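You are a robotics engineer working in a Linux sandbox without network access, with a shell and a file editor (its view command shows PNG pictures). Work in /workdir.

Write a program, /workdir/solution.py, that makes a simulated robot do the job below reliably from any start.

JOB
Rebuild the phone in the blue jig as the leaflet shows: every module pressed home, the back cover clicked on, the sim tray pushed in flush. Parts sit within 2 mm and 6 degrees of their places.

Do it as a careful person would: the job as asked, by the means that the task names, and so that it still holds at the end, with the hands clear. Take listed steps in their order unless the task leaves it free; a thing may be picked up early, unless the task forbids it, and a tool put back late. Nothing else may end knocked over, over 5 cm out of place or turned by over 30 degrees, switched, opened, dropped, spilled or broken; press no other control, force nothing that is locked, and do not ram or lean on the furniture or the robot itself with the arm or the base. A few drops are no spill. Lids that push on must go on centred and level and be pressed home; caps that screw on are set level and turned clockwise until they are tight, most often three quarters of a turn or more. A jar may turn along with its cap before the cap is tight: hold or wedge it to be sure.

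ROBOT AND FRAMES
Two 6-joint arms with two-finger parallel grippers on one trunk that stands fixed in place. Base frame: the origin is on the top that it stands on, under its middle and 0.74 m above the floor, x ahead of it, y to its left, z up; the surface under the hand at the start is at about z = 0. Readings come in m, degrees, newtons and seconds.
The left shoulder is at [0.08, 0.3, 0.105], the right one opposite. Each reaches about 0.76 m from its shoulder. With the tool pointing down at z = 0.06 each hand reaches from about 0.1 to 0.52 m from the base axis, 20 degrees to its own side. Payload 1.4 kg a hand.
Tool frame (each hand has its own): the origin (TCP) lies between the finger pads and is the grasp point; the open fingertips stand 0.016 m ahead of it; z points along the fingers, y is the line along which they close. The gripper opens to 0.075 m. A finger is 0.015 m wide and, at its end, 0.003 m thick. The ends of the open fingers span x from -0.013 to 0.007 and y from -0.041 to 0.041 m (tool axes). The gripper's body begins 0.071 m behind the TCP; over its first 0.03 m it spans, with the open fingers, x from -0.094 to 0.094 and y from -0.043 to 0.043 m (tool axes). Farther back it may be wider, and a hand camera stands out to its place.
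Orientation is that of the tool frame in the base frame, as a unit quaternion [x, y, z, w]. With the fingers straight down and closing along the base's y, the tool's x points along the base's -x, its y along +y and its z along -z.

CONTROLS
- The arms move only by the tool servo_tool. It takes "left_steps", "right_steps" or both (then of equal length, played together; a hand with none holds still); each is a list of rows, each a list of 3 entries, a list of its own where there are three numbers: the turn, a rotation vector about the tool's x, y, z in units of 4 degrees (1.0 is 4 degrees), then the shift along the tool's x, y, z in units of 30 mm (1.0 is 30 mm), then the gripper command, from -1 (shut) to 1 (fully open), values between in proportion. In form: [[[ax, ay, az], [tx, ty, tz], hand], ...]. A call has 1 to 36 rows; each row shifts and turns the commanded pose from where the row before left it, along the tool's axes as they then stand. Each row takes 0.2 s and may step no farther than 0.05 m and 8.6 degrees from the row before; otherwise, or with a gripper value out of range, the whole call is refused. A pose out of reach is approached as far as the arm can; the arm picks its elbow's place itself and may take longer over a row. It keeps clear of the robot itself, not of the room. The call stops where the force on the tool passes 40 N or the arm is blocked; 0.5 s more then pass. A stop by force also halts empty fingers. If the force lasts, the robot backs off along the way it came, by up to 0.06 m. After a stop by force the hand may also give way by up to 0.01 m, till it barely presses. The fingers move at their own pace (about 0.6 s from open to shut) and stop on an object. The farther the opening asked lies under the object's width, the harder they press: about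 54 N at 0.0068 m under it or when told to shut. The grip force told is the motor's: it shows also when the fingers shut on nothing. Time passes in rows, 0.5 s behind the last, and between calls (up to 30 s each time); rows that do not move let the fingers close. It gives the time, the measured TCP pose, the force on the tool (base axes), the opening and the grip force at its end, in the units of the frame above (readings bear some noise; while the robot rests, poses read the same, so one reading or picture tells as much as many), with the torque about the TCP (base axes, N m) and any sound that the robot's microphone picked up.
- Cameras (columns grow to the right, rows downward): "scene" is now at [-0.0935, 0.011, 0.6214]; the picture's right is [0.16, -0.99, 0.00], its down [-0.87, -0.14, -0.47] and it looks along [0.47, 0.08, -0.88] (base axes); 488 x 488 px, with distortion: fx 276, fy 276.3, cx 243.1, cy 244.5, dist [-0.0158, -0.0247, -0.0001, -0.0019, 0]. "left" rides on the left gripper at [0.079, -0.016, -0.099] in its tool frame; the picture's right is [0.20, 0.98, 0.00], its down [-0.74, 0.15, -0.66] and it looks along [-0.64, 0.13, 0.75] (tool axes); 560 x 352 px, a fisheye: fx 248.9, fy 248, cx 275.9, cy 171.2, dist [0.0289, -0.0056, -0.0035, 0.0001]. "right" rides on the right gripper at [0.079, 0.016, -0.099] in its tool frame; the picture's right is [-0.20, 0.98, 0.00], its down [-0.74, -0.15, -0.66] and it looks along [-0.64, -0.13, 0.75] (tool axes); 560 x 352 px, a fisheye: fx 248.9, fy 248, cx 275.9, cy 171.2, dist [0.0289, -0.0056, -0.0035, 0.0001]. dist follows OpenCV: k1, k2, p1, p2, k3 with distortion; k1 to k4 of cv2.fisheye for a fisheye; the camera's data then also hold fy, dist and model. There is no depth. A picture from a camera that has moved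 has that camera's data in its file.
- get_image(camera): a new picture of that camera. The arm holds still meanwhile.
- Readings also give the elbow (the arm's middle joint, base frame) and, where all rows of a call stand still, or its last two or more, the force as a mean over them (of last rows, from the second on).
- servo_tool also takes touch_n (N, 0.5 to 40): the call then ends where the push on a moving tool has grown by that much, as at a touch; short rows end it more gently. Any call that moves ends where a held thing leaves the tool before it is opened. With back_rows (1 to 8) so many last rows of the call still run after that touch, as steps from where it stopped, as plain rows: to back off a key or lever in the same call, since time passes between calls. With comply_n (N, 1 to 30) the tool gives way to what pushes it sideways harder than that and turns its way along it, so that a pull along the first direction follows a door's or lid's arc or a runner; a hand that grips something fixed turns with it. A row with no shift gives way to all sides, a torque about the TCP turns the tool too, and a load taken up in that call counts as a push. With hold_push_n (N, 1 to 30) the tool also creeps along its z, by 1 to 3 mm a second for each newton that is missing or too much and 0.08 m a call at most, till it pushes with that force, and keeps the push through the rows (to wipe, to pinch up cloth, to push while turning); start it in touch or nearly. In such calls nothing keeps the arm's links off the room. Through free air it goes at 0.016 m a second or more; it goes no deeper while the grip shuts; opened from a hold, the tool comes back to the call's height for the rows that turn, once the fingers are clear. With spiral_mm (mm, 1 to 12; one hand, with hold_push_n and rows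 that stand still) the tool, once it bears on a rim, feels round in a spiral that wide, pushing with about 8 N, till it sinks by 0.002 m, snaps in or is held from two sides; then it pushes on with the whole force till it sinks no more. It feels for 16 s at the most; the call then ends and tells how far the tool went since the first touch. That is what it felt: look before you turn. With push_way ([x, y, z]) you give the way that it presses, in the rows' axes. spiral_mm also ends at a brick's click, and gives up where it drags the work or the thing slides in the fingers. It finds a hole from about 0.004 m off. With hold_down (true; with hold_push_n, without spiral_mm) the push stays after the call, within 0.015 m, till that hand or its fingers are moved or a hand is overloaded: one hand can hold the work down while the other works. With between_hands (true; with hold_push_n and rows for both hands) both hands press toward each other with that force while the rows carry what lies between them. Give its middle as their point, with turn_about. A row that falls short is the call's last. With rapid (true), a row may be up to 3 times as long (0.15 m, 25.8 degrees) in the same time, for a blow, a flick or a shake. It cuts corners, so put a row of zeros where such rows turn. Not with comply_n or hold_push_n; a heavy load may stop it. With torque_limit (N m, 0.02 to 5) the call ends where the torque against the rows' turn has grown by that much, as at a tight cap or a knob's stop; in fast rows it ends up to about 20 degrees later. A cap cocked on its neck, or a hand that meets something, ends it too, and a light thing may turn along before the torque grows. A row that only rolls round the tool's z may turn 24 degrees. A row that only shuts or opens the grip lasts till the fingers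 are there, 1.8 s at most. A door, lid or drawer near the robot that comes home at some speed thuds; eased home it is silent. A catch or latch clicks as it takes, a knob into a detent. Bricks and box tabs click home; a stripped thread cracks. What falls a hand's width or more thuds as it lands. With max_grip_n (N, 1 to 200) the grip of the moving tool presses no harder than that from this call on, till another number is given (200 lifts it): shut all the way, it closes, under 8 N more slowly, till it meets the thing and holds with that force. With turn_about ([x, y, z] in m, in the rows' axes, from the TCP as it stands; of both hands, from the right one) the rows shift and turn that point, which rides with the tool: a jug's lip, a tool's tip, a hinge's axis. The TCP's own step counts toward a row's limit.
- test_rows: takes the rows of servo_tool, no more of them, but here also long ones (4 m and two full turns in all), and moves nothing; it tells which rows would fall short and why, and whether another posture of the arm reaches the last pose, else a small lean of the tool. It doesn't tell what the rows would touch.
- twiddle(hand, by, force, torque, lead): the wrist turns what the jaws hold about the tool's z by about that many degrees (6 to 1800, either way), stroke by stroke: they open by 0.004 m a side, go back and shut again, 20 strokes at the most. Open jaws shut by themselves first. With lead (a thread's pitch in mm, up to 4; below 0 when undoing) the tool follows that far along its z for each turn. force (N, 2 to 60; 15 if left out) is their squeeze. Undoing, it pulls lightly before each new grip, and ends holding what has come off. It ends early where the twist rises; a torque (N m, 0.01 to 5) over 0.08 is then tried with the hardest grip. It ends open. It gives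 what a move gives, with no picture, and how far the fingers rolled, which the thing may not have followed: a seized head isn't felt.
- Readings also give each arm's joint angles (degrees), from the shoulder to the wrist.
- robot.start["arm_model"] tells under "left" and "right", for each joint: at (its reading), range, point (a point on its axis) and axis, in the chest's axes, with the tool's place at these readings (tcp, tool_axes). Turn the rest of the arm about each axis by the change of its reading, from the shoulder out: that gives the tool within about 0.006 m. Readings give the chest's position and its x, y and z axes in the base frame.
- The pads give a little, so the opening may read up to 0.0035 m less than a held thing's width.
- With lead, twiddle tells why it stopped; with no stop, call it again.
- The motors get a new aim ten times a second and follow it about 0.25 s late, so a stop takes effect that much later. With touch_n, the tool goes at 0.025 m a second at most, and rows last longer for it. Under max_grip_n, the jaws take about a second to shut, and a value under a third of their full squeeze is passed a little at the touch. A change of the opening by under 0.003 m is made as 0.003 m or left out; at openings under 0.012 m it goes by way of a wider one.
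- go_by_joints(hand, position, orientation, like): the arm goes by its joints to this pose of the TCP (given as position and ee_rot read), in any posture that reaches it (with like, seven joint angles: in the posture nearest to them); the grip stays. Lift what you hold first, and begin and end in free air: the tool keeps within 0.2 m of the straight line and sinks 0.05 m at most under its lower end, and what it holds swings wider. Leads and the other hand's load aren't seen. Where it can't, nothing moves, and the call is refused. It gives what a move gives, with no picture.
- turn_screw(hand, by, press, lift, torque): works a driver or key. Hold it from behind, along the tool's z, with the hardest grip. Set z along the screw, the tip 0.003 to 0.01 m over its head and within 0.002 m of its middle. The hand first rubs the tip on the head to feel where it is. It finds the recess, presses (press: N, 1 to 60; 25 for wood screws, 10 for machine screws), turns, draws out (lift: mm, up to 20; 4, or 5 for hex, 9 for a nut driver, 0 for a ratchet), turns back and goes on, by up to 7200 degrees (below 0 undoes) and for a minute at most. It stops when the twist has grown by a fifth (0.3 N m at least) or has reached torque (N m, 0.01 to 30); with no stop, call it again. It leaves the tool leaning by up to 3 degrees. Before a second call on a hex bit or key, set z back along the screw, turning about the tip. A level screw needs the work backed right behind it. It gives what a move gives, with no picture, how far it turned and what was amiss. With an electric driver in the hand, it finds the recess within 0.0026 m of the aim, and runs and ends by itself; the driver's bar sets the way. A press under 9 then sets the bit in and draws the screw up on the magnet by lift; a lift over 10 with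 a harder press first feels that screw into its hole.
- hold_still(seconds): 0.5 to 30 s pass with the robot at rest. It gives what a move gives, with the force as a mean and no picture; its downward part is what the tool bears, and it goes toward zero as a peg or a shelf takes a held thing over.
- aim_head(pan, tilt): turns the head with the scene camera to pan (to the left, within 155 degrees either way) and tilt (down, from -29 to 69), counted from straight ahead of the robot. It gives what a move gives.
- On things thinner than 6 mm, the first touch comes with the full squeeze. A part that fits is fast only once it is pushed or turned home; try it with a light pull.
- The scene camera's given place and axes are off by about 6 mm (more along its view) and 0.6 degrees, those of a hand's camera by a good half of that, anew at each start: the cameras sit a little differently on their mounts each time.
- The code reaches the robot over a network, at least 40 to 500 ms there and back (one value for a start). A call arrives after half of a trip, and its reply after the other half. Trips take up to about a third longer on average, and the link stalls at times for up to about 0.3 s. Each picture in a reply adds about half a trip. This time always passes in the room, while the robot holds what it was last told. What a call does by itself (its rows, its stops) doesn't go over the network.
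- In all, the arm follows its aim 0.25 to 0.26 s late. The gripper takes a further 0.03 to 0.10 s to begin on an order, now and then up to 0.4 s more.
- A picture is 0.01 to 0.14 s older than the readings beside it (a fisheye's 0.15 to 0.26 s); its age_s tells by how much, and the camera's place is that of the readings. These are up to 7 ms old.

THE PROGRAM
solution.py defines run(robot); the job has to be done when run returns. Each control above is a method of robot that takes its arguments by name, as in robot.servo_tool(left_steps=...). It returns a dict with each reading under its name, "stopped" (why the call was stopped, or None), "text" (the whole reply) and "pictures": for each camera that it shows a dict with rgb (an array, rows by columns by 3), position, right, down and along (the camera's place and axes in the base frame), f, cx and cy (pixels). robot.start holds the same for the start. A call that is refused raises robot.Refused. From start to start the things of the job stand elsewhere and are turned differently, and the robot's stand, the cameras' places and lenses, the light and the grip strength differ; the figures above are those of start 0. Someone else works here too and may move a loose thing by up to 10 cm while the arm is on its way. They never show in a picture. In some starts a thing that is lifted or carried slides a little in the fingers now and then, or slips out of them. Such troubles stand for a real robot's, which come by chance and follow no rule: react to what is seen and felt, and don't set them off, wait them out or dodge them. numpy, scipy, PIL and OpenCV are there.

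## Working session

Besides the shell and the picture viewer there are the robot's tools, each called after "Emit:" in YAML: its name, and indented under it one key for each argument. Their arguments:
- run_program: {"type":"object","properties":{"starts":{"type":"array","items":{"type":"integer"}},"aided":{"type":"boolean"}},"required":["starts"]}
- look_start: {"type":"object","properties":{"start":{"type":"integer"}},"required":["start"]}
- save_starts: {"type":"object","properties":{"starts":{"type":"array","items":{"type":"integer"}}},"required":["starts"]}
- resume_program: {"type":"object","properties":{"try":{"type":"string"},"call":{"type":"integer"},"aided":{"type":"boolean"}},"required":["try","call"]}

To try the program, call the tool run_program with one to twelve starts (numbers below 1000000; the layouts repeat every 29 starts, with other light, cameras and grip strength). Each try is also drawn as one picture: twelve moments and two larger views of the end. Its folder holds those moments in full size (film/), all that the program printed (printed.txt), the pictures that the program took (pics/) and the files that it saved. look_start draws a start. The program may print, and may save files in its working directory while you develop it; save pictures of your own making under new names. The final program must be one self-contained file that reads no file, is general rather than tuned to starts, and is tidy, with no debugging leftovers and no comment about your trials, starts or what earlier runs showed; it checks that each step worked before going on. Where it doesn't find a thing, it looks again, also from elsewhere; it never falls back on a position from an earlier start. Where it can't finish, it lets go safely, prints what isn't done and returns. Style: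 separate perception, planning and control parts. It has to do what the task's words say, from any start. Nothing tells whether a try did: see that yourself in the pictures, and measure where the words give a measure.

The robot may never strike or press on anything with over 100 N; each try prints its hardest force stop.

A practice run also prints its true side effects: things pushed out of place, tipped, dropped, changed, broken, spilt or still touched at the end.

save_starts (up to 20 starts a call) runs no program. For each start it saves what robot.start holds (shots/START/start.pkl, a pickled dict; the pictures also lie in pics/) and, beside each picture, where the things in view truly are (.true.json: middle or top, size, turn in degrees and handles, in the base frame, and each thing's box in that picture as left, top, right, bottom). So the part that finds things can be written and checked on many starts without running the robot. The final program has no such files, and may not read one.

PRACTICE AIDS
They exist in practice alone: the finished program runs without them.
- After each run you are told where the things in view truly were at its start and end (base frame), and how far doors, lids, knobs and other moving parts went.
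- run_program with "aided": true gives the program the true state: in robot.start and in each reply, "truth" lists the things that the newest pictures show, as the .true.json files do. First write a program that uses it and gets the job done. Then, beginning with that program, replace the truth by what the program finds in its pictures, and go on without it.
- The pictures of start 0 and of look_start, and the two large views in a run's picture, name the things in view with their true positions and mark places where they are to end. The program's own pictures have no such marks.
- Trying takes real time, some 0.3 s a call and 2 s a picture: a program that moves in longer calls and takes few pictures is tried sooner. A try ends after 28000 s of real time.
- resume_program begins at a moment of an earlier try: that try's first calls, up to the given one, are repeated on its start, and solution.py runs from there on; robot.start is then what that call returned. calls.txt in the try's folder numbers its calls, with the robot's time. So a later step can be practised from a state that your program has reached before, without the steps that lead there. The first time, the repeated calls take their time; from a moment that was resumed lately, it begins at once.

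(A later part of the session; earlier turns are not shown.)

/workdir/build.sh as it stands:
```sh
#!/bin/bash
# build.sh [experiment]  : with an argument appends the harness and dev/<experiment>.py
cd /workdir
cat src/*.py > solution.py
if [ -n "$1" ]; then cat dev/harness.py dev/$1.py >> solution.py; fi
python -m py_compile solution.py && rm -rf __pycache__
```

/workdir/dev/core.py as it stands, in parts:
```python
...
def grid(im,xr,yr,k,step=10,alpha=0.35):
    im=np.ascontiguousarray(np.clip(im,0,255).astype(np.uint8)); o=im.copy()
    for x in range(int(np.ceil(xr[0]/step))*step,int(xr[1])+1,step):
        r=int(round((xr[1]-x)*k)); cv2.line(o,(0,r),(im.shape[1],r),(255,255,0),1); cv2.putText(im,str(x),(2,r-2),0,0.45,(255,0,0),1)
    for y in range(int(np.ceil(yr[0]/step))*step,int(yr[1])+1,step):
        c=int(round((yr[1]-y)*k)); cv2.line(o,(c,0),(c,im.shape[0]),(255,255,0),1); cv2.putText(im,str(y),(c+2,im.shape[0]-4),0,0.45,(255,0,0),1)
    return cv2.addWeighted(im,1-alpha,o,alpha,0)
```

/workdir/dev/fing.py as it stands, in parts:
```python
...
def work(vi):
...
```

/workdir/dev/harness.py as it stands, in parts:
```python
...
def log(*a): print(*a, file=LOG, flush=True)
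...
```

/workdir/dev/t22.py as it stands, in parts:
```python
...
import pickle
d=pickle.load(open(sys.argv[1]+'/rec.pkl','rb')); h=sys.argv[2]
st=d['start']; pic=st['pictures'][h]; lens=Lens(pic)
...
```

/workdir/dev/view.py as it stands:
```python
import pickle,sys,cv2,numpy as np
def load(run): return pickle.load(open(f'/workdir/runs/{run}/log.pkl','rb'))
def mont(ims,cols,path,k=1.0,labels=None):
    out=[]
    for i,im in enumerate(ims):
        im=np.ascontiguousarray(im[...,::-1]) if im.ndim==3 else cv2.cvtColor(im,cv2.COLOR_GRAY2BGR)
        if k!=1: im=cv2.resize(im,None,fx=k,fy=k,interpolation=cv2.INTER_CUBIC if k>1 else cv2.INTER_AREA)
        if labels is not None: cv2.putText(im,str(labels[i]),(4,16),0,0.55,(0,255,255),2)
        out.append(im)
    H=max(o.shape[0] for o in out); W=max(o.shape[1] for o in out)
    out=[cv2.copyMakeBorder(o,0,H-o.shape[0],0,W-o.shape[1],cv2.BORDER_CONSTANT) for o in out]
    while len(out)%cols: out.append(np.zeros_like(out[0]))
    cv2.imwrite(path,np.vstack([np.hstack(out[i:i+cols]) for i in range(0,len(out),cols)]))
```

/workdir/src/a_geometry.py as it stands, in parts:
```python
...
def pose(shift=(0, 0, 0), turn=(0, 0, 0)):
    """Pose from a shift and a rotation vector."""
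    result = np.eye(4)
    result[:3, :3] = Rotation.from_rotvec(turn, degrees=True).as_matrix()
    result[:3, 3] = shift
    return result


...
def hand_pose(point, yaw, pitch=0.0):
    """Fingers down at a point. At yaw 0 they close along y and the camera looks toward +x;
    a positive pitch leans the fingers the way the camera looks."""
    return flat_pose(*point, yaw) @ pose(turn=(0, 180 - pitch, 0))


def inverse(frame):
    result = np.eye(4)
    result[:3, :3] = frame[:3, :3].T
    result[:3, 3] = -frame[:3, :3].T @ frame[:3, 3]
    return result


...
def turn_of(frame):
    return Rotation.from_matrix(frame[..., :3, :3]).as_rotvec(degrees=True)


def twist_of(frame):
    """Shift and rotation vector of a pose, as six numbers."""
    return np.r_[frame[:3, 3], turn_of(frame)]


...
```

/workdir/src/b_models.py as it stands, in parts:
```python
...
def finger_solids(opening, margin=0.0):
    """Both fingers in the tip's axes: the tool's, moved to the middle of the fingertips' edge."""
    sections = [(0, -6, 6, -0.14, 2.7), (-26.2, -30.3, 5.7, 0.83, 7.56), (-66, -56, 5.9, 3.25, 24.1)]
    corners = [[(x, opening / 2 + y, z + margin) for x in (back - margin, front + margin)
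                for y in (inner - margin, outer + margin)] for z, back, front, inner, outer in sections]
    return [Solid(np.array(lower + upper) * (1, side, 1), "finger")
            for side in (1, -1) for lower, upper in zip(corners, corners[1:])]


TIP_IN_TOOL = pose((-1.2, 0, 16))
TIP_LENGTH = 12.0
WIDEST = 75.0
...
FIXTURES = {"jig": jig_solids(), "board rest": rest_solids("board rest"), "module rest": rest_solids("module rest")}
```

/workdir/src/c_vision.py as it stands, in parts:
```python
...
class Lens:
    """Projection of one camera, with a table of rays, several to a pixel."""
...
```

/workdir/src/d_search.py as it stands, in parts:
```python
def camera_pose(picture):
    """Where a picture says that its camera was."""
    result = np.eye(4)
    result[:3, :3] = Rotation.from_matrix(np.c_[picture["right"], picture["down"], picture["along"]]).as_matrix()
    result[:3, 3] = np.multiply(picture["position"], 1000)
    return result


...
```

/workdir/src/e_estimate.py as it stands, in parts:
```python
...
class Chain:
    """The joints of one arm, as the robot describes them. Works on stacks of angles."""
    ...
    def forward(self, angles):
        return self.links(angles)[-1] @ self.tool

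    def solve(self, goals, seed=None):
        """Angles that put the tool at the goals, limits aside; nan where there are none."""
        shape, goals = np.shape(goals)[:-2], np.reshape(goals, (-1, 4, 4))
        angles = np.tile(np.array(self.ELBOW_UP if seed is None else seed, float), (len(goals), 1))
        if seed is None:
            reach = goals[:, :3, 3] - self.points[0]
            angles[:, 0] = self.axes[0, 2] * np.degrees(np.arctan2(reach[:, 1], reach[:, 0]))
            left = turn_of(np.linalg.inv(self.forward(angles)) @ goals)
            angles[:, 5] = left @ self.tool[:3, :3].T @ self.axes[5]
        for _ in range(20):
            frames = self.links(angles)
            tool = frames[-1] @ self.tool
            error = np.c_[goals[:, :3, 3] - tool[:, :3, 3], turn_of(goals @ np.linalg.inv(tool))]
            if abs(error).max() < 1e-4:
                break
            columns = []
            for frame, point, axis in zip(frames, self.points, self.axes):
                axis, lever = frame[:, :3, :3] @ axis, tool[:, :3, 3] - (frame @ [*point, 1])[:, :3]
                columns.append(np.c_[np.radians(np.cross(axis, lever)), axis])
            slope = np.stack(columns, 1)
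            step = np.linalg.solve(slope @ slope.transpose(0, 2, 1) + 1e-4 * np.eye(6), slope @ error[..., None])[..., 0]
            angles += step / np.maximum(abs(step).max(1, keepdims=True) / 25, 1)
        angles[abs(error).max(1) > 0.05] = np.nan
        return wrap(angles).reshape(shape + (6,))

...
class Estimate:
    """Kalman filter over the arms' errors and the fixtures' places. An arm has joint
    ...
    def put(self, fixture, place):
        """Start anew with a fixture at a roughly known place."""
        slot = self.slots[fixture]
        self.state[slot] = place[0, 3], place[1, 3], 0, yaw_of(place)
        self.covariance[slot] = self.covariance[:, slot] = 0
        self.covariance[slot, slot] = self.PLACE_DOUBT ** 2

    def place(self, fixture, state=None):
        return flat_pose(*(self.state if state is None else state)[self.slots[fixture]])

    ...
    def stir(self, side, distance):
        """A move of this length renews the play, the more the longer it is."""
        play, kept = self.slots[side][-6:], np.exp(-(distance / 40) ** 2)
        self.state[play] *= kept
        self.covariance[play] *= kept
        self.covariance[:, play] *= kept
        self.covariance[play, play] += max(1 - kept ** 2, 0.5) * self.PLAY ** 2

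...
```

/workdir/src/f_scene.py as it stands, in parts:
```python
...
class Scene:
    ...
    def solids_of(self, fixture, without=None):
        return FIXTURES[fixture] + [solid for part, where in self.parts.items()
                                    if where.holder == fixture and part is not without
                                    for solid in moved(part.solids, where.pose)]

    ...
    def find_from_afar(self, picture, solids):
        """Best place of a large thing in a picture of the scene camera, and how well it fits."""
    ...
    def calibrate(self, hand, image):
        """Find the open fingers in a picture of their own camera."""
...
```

```bash
cd /workdir
python - <<'EOF'
import re
p='/workdir/src/b_models.py'; s=open(p).read()
s=s.replace('''    sections = [(0, -6, 6, -0.14, 2.7), (-26.2, -30.3, 5.7, 0.83, 7.56), (-66, -56, 5.9, 3.25, 24.1)]
    corners = [[(x, opening / 2 + y, z + margin) for x in (back - margin, front + margin)''','''    sections = [(-0.8, -6, 6, -0.14, 2.7), (-27.3, -30.7, 5.7, 0.83, 7.66), (-67.7, -56.7, 6, 3.3, 24.4)]
    corners = [[(x, 0.5065 * opening + y, z + margin) for x in (back - margin, front + margin)''')
s=s.replace("TIP_IN_TOOL = pose((-1.2, 0, 16))","TIP_IN_TOOL = pose((-0.8, 0, 16.5))")
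open(p,'w').write(s)
EOF
cat > src/g_control.py <<'EOF'


# ----------------------------------------------------------------------------
# Control: one hand, moved in true coordinates.
# ----------------------------------------------------------------------------

class Trouble(Exception):
    """A step did not work."""


class Hand:
    """The soft joints trail their command by a `slack`, which is tracked and allowed for."""

    ROWS_PER_CALL = 36
    USUAL_SLACK = np.array([0.2, 0.3, 0.25, 0.2, 0.12, 0.1])
    MOST_SLACK = np.array([0.6, 1.0, 1.0, 0.8, 0.5, 0.5])

    def __init__(self, robot, side, estimate):
        self.robot, self.side, self.estimate = robot, side, estimate
        self.chain = estimate.chains[side]
        self._read(robot.start)
        self.slack = np.zeros(6)
        picture = robot.start["pictures"][side]
        self.lens = Lens(picture)
        self.mount = inverse(camera_pose(picture)) @ self.reading @ TIP_IN_TOOL
        self.asked_opening = self.opening

    def _read(self, reply):
        self.reading = np.eye(4)
        self.reading[:3, :3] = Rotation.from_quat(reply[f"{self.side}_ee_rot"]).as_matrix()
        self.reading[:3, 3] = np.multiply(reply[f"{self.side}_position"], 1000)
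        self.angles = self.chain.solve(self.reading, np.array(reply[f"{self.side}_joint angles"])[self.chain.used])
        self.opening = reply[f"{self.side}_opening"] * 1000
        self.force = np.array(reply[f"{self.side}_force"])
        self.reply = reply

    @property
    def tip(self):
        return self.estimate.tip(self.side, self.angles)

    @property
    def camera(self):
        return self.tip @ inverse(self.mount)

    def picture(self):
        return self.robot.get_image(camera=self.side)["pictures"][self.side]["rgb"].astype(np.float32)

    def _play(self, commands, free=True, **options):
        """Run through joint commands, one to a row. Returns why it stopped early, if it did."""
        grip = float(np.clip(2 * self.asked_opening / WIDEST - 1, -1, 1))
        for first in range(0, len(commands), self.ROWS_PER_CALL):
            batch = commands[first:first + self.ROWS_PER_CALL]
            tools = self.chain.forward(np.array([self.angles + self.slack, *batch]))
            rows = [[(turn_of(step) / 4).tolist(), (step[:3, 3] / 30).tolist(), grip]
                    for step in np.linalg.inv(tools[:-1]) @ tools[1:]]
            self._read(self.robot.servo_tool(**{f"{self.side}_steps": rows}, **options))
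            if self.reply["stopped"] or "out of reach" in self.reply["text"]:
                self.slack = np.zeros(6)
                return self.reply["stopped"] or "out of reach"
            self.slack = batch[-1] - self.angles
        if free:
            self.slack = self.slack.clip(-self.MOST_SLACK, self.MOST_SLACK)
        return None

    def _path(self, tips, pace):
        """Joint readings along straight lines, turning the way that the joints allow."""
        ends = self.estimate.angles(self.side, tips)
        if np.isnan(ends).any():
            raise Trouble(f"the {self.side} hand cannot reach so far")
        path = [self.angles]
        for end in ends:
            samples = self.chain.forward(np.linspace(path[-1], end, 9))
            turn = 8 * np.linalg.norm(turn_of(np.linalg.inv(samples[:-1]) @ samples[1:]), axis=1).max()
            here, there = samples[[0, -1], :3, 3]
            count = int(max(np.linalg.norm(there - here) / pace, turn / 7)) + 1
            line = self.chain.forward(np.linspace(path[-1], end, count + 1))
            line[:, :3, 3] = np.linspace(here, there, count + 1)
            path += list(self.chain.solve(line[1:], np.linspace(path[-1], end, count + 1)[1:]))
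        return np.array(path)

    def _lead(self, path):
        """Commands for a path: each joint is led by the slack that its direction takes."""
        slack, commands = self.slack, []
        for before, angles in zip(path, path[1:]):
            way = np.sign(angles - before)
            needed = way * np.maximum(self.USUAL_SLACK, way * slack)
            slack = slack + (needed - slack) * np.minimum(abs(angles - before) / 0.1, 1)
            commands.append(angles + slack)
        return commands

    def move(self, *tips, opening=None, pace=30.0, rest=1, **options):
        """Move through true tip poses. Returns why it stopped early, if it did."""
        if opening is not None:
            self.asked_opening = opening
        step = twist_of(inverse(self.tip) @ tips[-1])
        self.estimate.stir(self.side, np.linalg.norm(step[:3]) + 2 * np.linalg.norm(step[3:]))
        commands = self._lead(self._path(tips, pace))
        return self._play(commands + commands[-1:] * rest, **options)

    def grip(self, opening, force=None, rows=1):
        self.asked_opening = opening
        self._play([self.angles + self.slack] * rows, False, **({} if force is None else {"max_grip_n": force}))
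EOF
python - <<'EOF'
p='/workdir/src/e_estimate.py'; s=open(p).read()
s=s.replace("angles = np.tile(np.array(self.ELBOW_UP if seed is None else seed, float), (len(goals), 1))","angles = np.zeros((len(goals), 6)) + (self.ELBOW_UP if seed is None else seed)")
open(p,'w').write(s)
EOF
cat > dev/exp3.py <<'EOF'
def main(robot):
    chains = {h: Chain(robot.start['arm_model'][h], robot.start['chest position']) for h in ('left', 'right')}
    E = Estimate(chains); S = Scene(robot, E); H = {h: Hand(robot, h, E) for h in chains}
    for n in FIXTURES:
        p, m = S.find_from_afar(robot.start['pictures']['scene'], S.solids_of(n)); E.put(n, p); log(n, twist_of(p), m)
    for h in H.values(): log(h.side, S.calibrate(h, robot.start['pictures'][h.side]['rgb'].astype(np.float32)), inverse(h.mount)[:3, 3])
    out = []; rng = np.random.default_rng(0)
    def look(h, f):
        a, b = S.look(h, f); return inverse(a.pose) @ h.mount
    for side, y in (('left', 30), ('right', -30)):
        h = H[side]
        for pt, yaw in (((0, y, 55), 0), ((0, y, 45), -y), ((0, y, 40), 0)):
            h.move(E.place('jig') @ hand_pose(pt, yaw), opening=20); look(h, 'jig')
        base = np.array([0, y, 40.])
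        for i in range(36):
            now = (inverse(E.place('jig')) @ h.tip)[:3, 3]
            d = rng.normal(size=3) * rng.choice([0.5, 1, 2]) + 0.2 * (base - now)
            if i % 6 == 5: d = np.array([0, 0, -6. if now[2] > 41 else 8])
            q0, s0 = h.angles.copy(), h.slack.copy(); goal = E.place('jig') @ hand_pose(now + d, 0)
            qt = E.angles(side, goal); c = h._lead(h._path([goal], 30))[-1]
            h.move(goal, rest=1 + i % 2); q1 = h.angles.copy(); e1 = twist_of(inverse(goal) @ h.tip)[:3]
            seen = look(h, 'jig'); e2 = twist_of(inverse(goal) @ h.tip)[:3]
            h.grip(20); 
            out.append(dict(side=side, q0=q0, s0=s0, qt=qt, c=c, q1=q1, q2=h.angles.copy(), seen=seen, rest=1 + i % 2))
            log('M', d, 'read', e1, 'seen', e2)
        for x in (0,):
            h.move(E.place('jig') @ hand_pose((0, 29, 32), 0), opening=0); look(h, 'jig')
            h.move(E.place('jig') @ hand_pose((0, 29, 22), 0), pace=4, free=False, rest=2); look(h, 'jig'); log('TOUCH', (inverse(E.place('jig')) @ h.tip)[:3, 3], h.force)
        h.move(E.place('jig') @ hand_pose((0, 29, 50), 0))
        h.move(hand_pose((250, 330 * np.sign(y), 110), 0))
    pickle.dump((out, E.state), open('moves.pkl', 'wb'))
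EOF
./build.sh exp3
```

```text
(no output)
```

Emit:
run_program:
  starts: [2]
  aided: true

```text
start 2: the program ran to its end; ended at 231 s after 240 calls; force stops 0; side effects: none; picture: runs/009_start2/film.png
truly, at the start (base frame, m): earpiece middle [0.297, 0.223, 0.017], turned -86.0 degrees; vibration motor middle [0.234, -0.192, 0.017], turned -76.0 degrees; phone battery middle [0.169, -0.181, 0.017], turned -76.0 degrees; loaded sim tray middle [0.241, 0.193, 0.015], turned -86.0 degrees; main board middle [0.19, 0.247, 0.016], turned -86.0 degrees; shield plate middle [0.184, 0.189, 0.015], turned -86.0 degrees; radio shield middle [0.299, 0.185, 0.015], turned -86.0 degrees; large camera middle [0.252, 0.258, 0.018], turned -86.0 degrees; small camera middle [0.294, 0.261, 0.018], turned -86.0 degrees; port board middle [0.187, -0.245, 0.016], turned -76.0 degrees; loudspeaker middle [0.244, -0.23, 0.017], turned -76.0 degrees; link strip middle [0.277, -0.174, 0.017], turned -76.0 degrees; back cover middle [0.44, -0.028, 0.004], turned 59.0 degrees; thumb nut middle [0.418, 0.39, 0.015], turned 90.0 degrees; beeper middle [0.362, 0.394, 0.014], turned -90.0 degrees; coin battery middle [0.332, 0.394, 0.016], turned -90.0 degrees
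truly, at the end (base frame, m): earpiece middle [0.297, 0.223, 0.017], turned -86.0 degrees; vibration motor middle [0.234, -0.192, 0.017], turned -76.0 degrees; phone battery middle [0.169, -0.181, 0.017], turned -76.0 degrees; loaded sim tray middle [0.241, 0.193, 0.015], turned -86.0 degrees; main board middle [0.19, 0.247, 0.016], turned -86.0 degrees; shield plate middle [0.184, 0.189, 0.015], turned -86.0 degrees; radio shield middle [0.299, 0.185, 0.015], turned -86.0 degrees; large camera middle [0.252, 0.258, 0.018], turned -86.0 degrees; small camera middle [0.294, 0.261, 0.018], turned -86.0 degrees; port board middle [0.187, -0.245, 0.016], turned -76.0 degrees; loudspeaker middle [0.244, -0.23, 0.017], turned -76.0 degrees; link strip middle [0.277, -0.174, 0.017], turned -76.0 degrees; back cover middle [0.44, -0.028, 0.004], turned 59.0 degrees; socket clamp middle [0.272, 0.408, 0.016], turned -90.0 degrees; coin battery middle [0.332, 0.394, 0.016], turned -90.0 degrees; board rest middle [0.237, 0.22, 0.008], turned -86.0 degrees
```

```bash
cd /workdir && grep -E "TOUCH|^left|^right|reach" runs/009_start2/log.txt | cut -c1-200; cat > dev/t25.py <<'EOF'
import sys; sys.path.insert(0,'dev')
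from core import *
import pickle
import matplotlib; matplotlib.use('Agg'); import matplotlib.pyplot as plt
out,state=pickle.load(open(sys.argv[1]+'/moves.pkl','rb')); d=pickle.load(open(sys.argv[1]+'/rec.pkl','rb'))
chains={h:Chain(d['start']['arm_model'][h],d['start']['chest position']) for h in('left','right')}
E=Estimate(chains); E.state=state.copy()
for h in chains: E.state[E.slots[h][-6:]]=0
fig,ax=plt.subplots(4,6,figsize=(18,11))
for r,h in enumerate(chains):
    o=[m for m in out if m['side']==h]; A=lambda k: np.array([m[k] for m in o])
    q0,qt,c,q1,q2=A('q0'),A('qt'),A('c'),A('q1'),A('q2')
    qs=E.angles(h,E.place('jig')@A('seen'))
    ch=chains[h]; P=lambda q: ch.forward(q)[:,:3,3]
    print(h,'q',q1.mean(0),'rms err read',np.sqrt(((P(q1)-P(qt))**2).mean(0)),'after wait',np.sqrt(((P(q2)-P(qt))**2).mean(0)),'creep',np.sqrt(((P(q2)-P(q1))**2).mean(0)),'true-read',(P(qs)-P(q1)).std(0),(P(qs)-P(q2)).std(0))
    for j in range(6):
        ax[2*r,j].scatter((qt-q0)[:,j],(q1-qt)[:,j],c=A('rest')); ax[2*r,j].set_title(f'{h} j{j+1} overshoot vs asked'); ax[2*r,j].grid()
        ax[2*r+1,j].scatter((q1-q0)[:,j],(qs-q1)[:,j],c=A('rest')); ax[2*r+1,j].set_title('true-read vs moved'); ax[2*r+1,j].grid()
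plt.tight_layout(); plt.savefig('pics/t25.png',dpi=75)
EOF
OMP_NUM_THREADS=1 python dev/t25.py runs/009_start2 2>&1 | tail
```

```text
left True [  78.98  -18.35 -116.48]
right True [  83.28   16.67 -119.01]
TOUCH [-1.88 30.51 28.12] [0.8 0.3 5.1]
TOUCH [ 0.83 30.15 28.11] [1.2 2.4 5.1]
Traceback (most recent call last):
  File "/workdir/dev/t25.py", line 4, in <module>
    import matplotlib; matplotlib.use('Agg'); import matplotlib.pyplot as plt
    ^^^^^^^^^^^^^^^^^
ModuleNotFoundError: No module named 'matplotlib'
```

```bash
cd /workdir && cat >> dev/view.py <<'EOF'

def scatter(x,y,c=None,title='',W=280,H=220):
    import cv2, numpy as np
    im=np.full((H,W,3),255,np.uint8); x=np.asarray(x,float); y=np.asarray(y,float)
    mx=max(abs(x).max(),1e-6)*1.1; my=max(abs(y).max(),1e-6)*1.1
    cv2.line(im,(W//2,0),(W//2,H),(200,200,200)); cv2.line(im,(0,H//2),(W,H//2),(200,200,200)); cv2.rectangle(im,(0,0),(W-1,H-1),(0,0,0))
    for i,(a,b) in enumerate(zip(x,y)):
        cv2.circle(im,(int(W/2+a/mx*W/2),int(H/2-b/my*H/2)),3,[(200,0,0),(0,0,220),(0,150,0)][0 if c is None else int(c[i])%3],-1)
    cv2.putText(im,title,(3,12),0,0.4,(0,0,0)); cv2.putText(im,'x+-%.2f y+-%.2f'%(mx,my),(3,H-4),0,0.4,(0,0,0))
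    return im
EOF
python - <<'EOF'
p='/workdir/dev/t25.py'; s=open(p).read()
s=s.replace("import matplotlib; matplotlib.use('Agg'); import matplotlib.pyplot as plt\n","").replace("fig,ax=plt.subplots(4,6,figsize=(18,11))","rows=[]")
s=s[:s.index("    for j in range(6):")]+'''    rows.append(np.hstack([scatter((qt-q0)[:,j],(q1-qt)[:,j],A('rest'),f'{h} j{j+1} overshoot vs asked') for j in range(5)]))
    rows.append(np.hstack([scatter((q1-q0)[:,j],(qs-q1)[:,j],A('rest'),'true-read vs moved') for j in range(5)]))
cv2.imwrite('pics/t25.png',np.vstack(rows))
'''
open(p,'w').write(s)
EOF
OMP_NUM_THREADS=1 python dev/t25.py runs/009_start2 2>&1 | tail
```

```text
left q [38.11 30.02 82.38 70.63 89.74 39.93] rms err read [0.65 0.55 0.91] after wait [0.66 0.53 0.9 ] creep [0.09 0.11 0.06] true-read [0.51 0.46 0.17] [0.51 0.45 0.17]
right q [42.79 32.89 77.06 69.55 86.48 43.14] rms err read [0.91 0.72 0.73] after wait [0.87 0.73 0.76] creep [0.12 0.11 0.08] true-read [0.6  0.54 0.21] [0.6  0.52 0.2 ]
```

View /workdir/pics/t25.png

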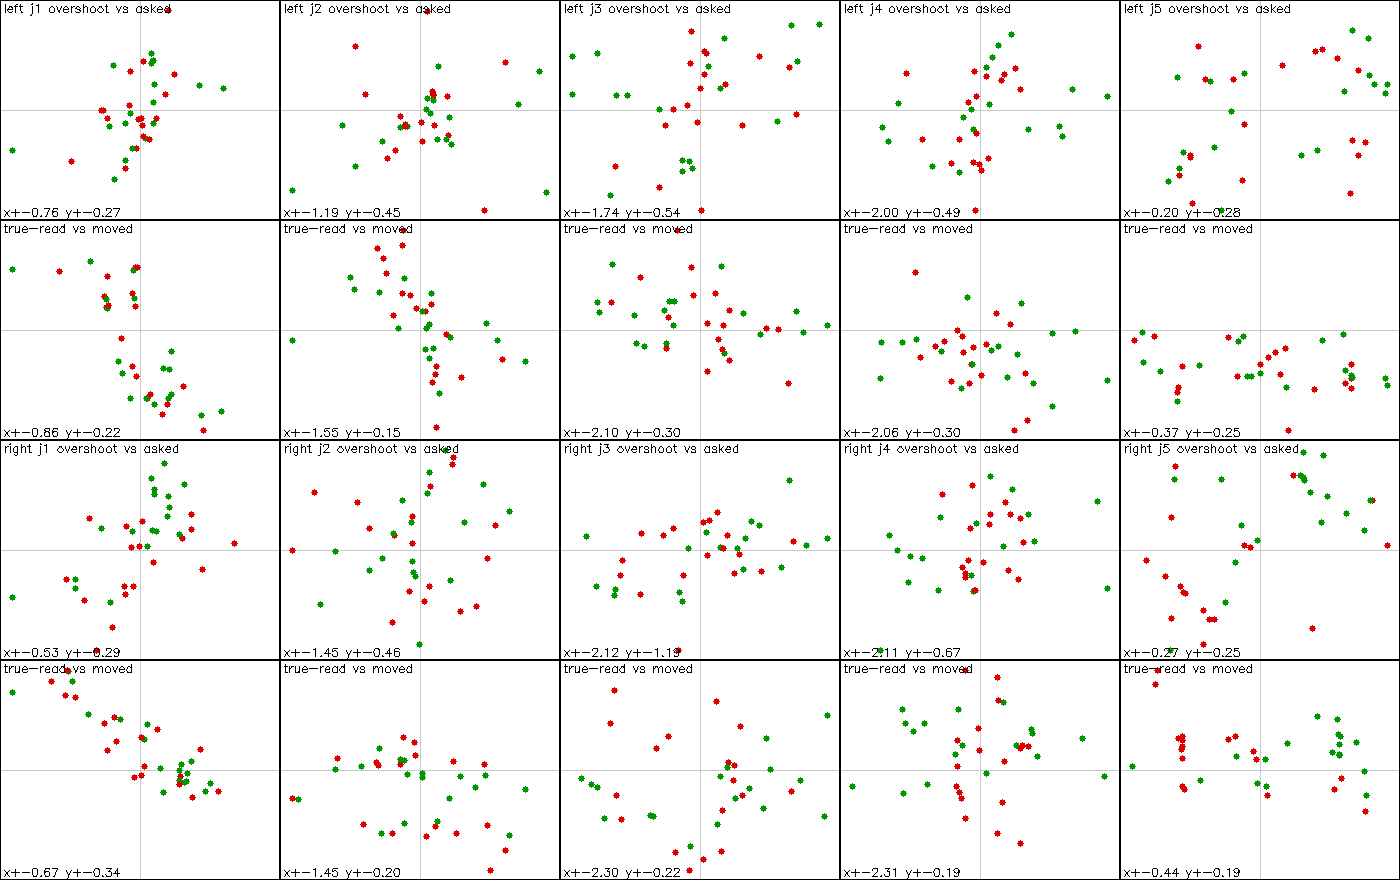

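```bash
cd /workdir && cat > dev/t26.py <<'EOF'
import sys; sys.path.insert(0,'dev')
from core import *
import pickle
out,state=pickle.load(open(sys.argv[1]+'/moves.pkl','rb'))
rows=[]
for h in ('left','right'):
    o=[m for m in out if m['side']==h]; A=lambda k: np.array([m[k] for m in o])
    q0,qt,c,q1,q2,s0=A('q0'),A('qt'),A('c'),A('q1'),A('q2'),A('s0')
    rows.append(np.hstack([scatter((c-q0)[:,j],(c-q1)[:,j],A('rest'),f'{h} j{j+1} c-q1 vs c-q0') for j in range(5)]))
    rows.append(np.hstack([scatter((c-q0-s0)[:,j],(c-q1)[:,j],A('rest'),f'c-q1 vs dc') for j in range(5)]))
    print(h,'std c-q1',(c-q1).std(0),'mean',(c-q1).mean(0)); print(np.corrcoef((c-q1).T))
cv2.imwrite('pics/t25.png',np.vstack(rows))
EOF
OMP_NUM_THREADS=1 python dev/t26.py runs/009_start2 2>&1 | tail -20
```

```text
left std c-q1 [0.14 0.31 0.23 0.18 0.13 0.13] mean [-0.01  0.12 -0.11  0.02  0.04  0.03]
[[ 1.   -0.06 -0.14  0.18  0.42  0.51]
 [-0.06  1.   -0.37  0.03 -0.02  0.26]
 [-0.14 -0.37  1.   -0.83 -0.1   0.  ]
 [ 0.18  0.03 -0.83  1.    0.24 -0.1 ]
 [ 0.42 -0.02 -0.1   0.24  1.    0.37]
 [ 0.51  0.26  0.   -0.1   0.37  1.  ]]
right std c-q1 [0.13 0.33 0.32 0.26 0.12 0.19] mean [-0.02 -0.1   0.11 -0.05 -0.05 -0.02]
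[[ 1.    0.18 -0.26  0.29  0.57  0.62]
 [ 0.18  1.   -0.65  0.64  0.06  0.33]
 [-0.26 -0.65  1.   -0.95 -0.26 -0.42]
 [ 0.29  0.64 -0.95  1.    0.29  0.38]
 [ 0.57  0.06 -0.26  0.29  1.    0.57]
 [ 0.62  0.33 -0.42  0.38  0.57  1.  ]]
```

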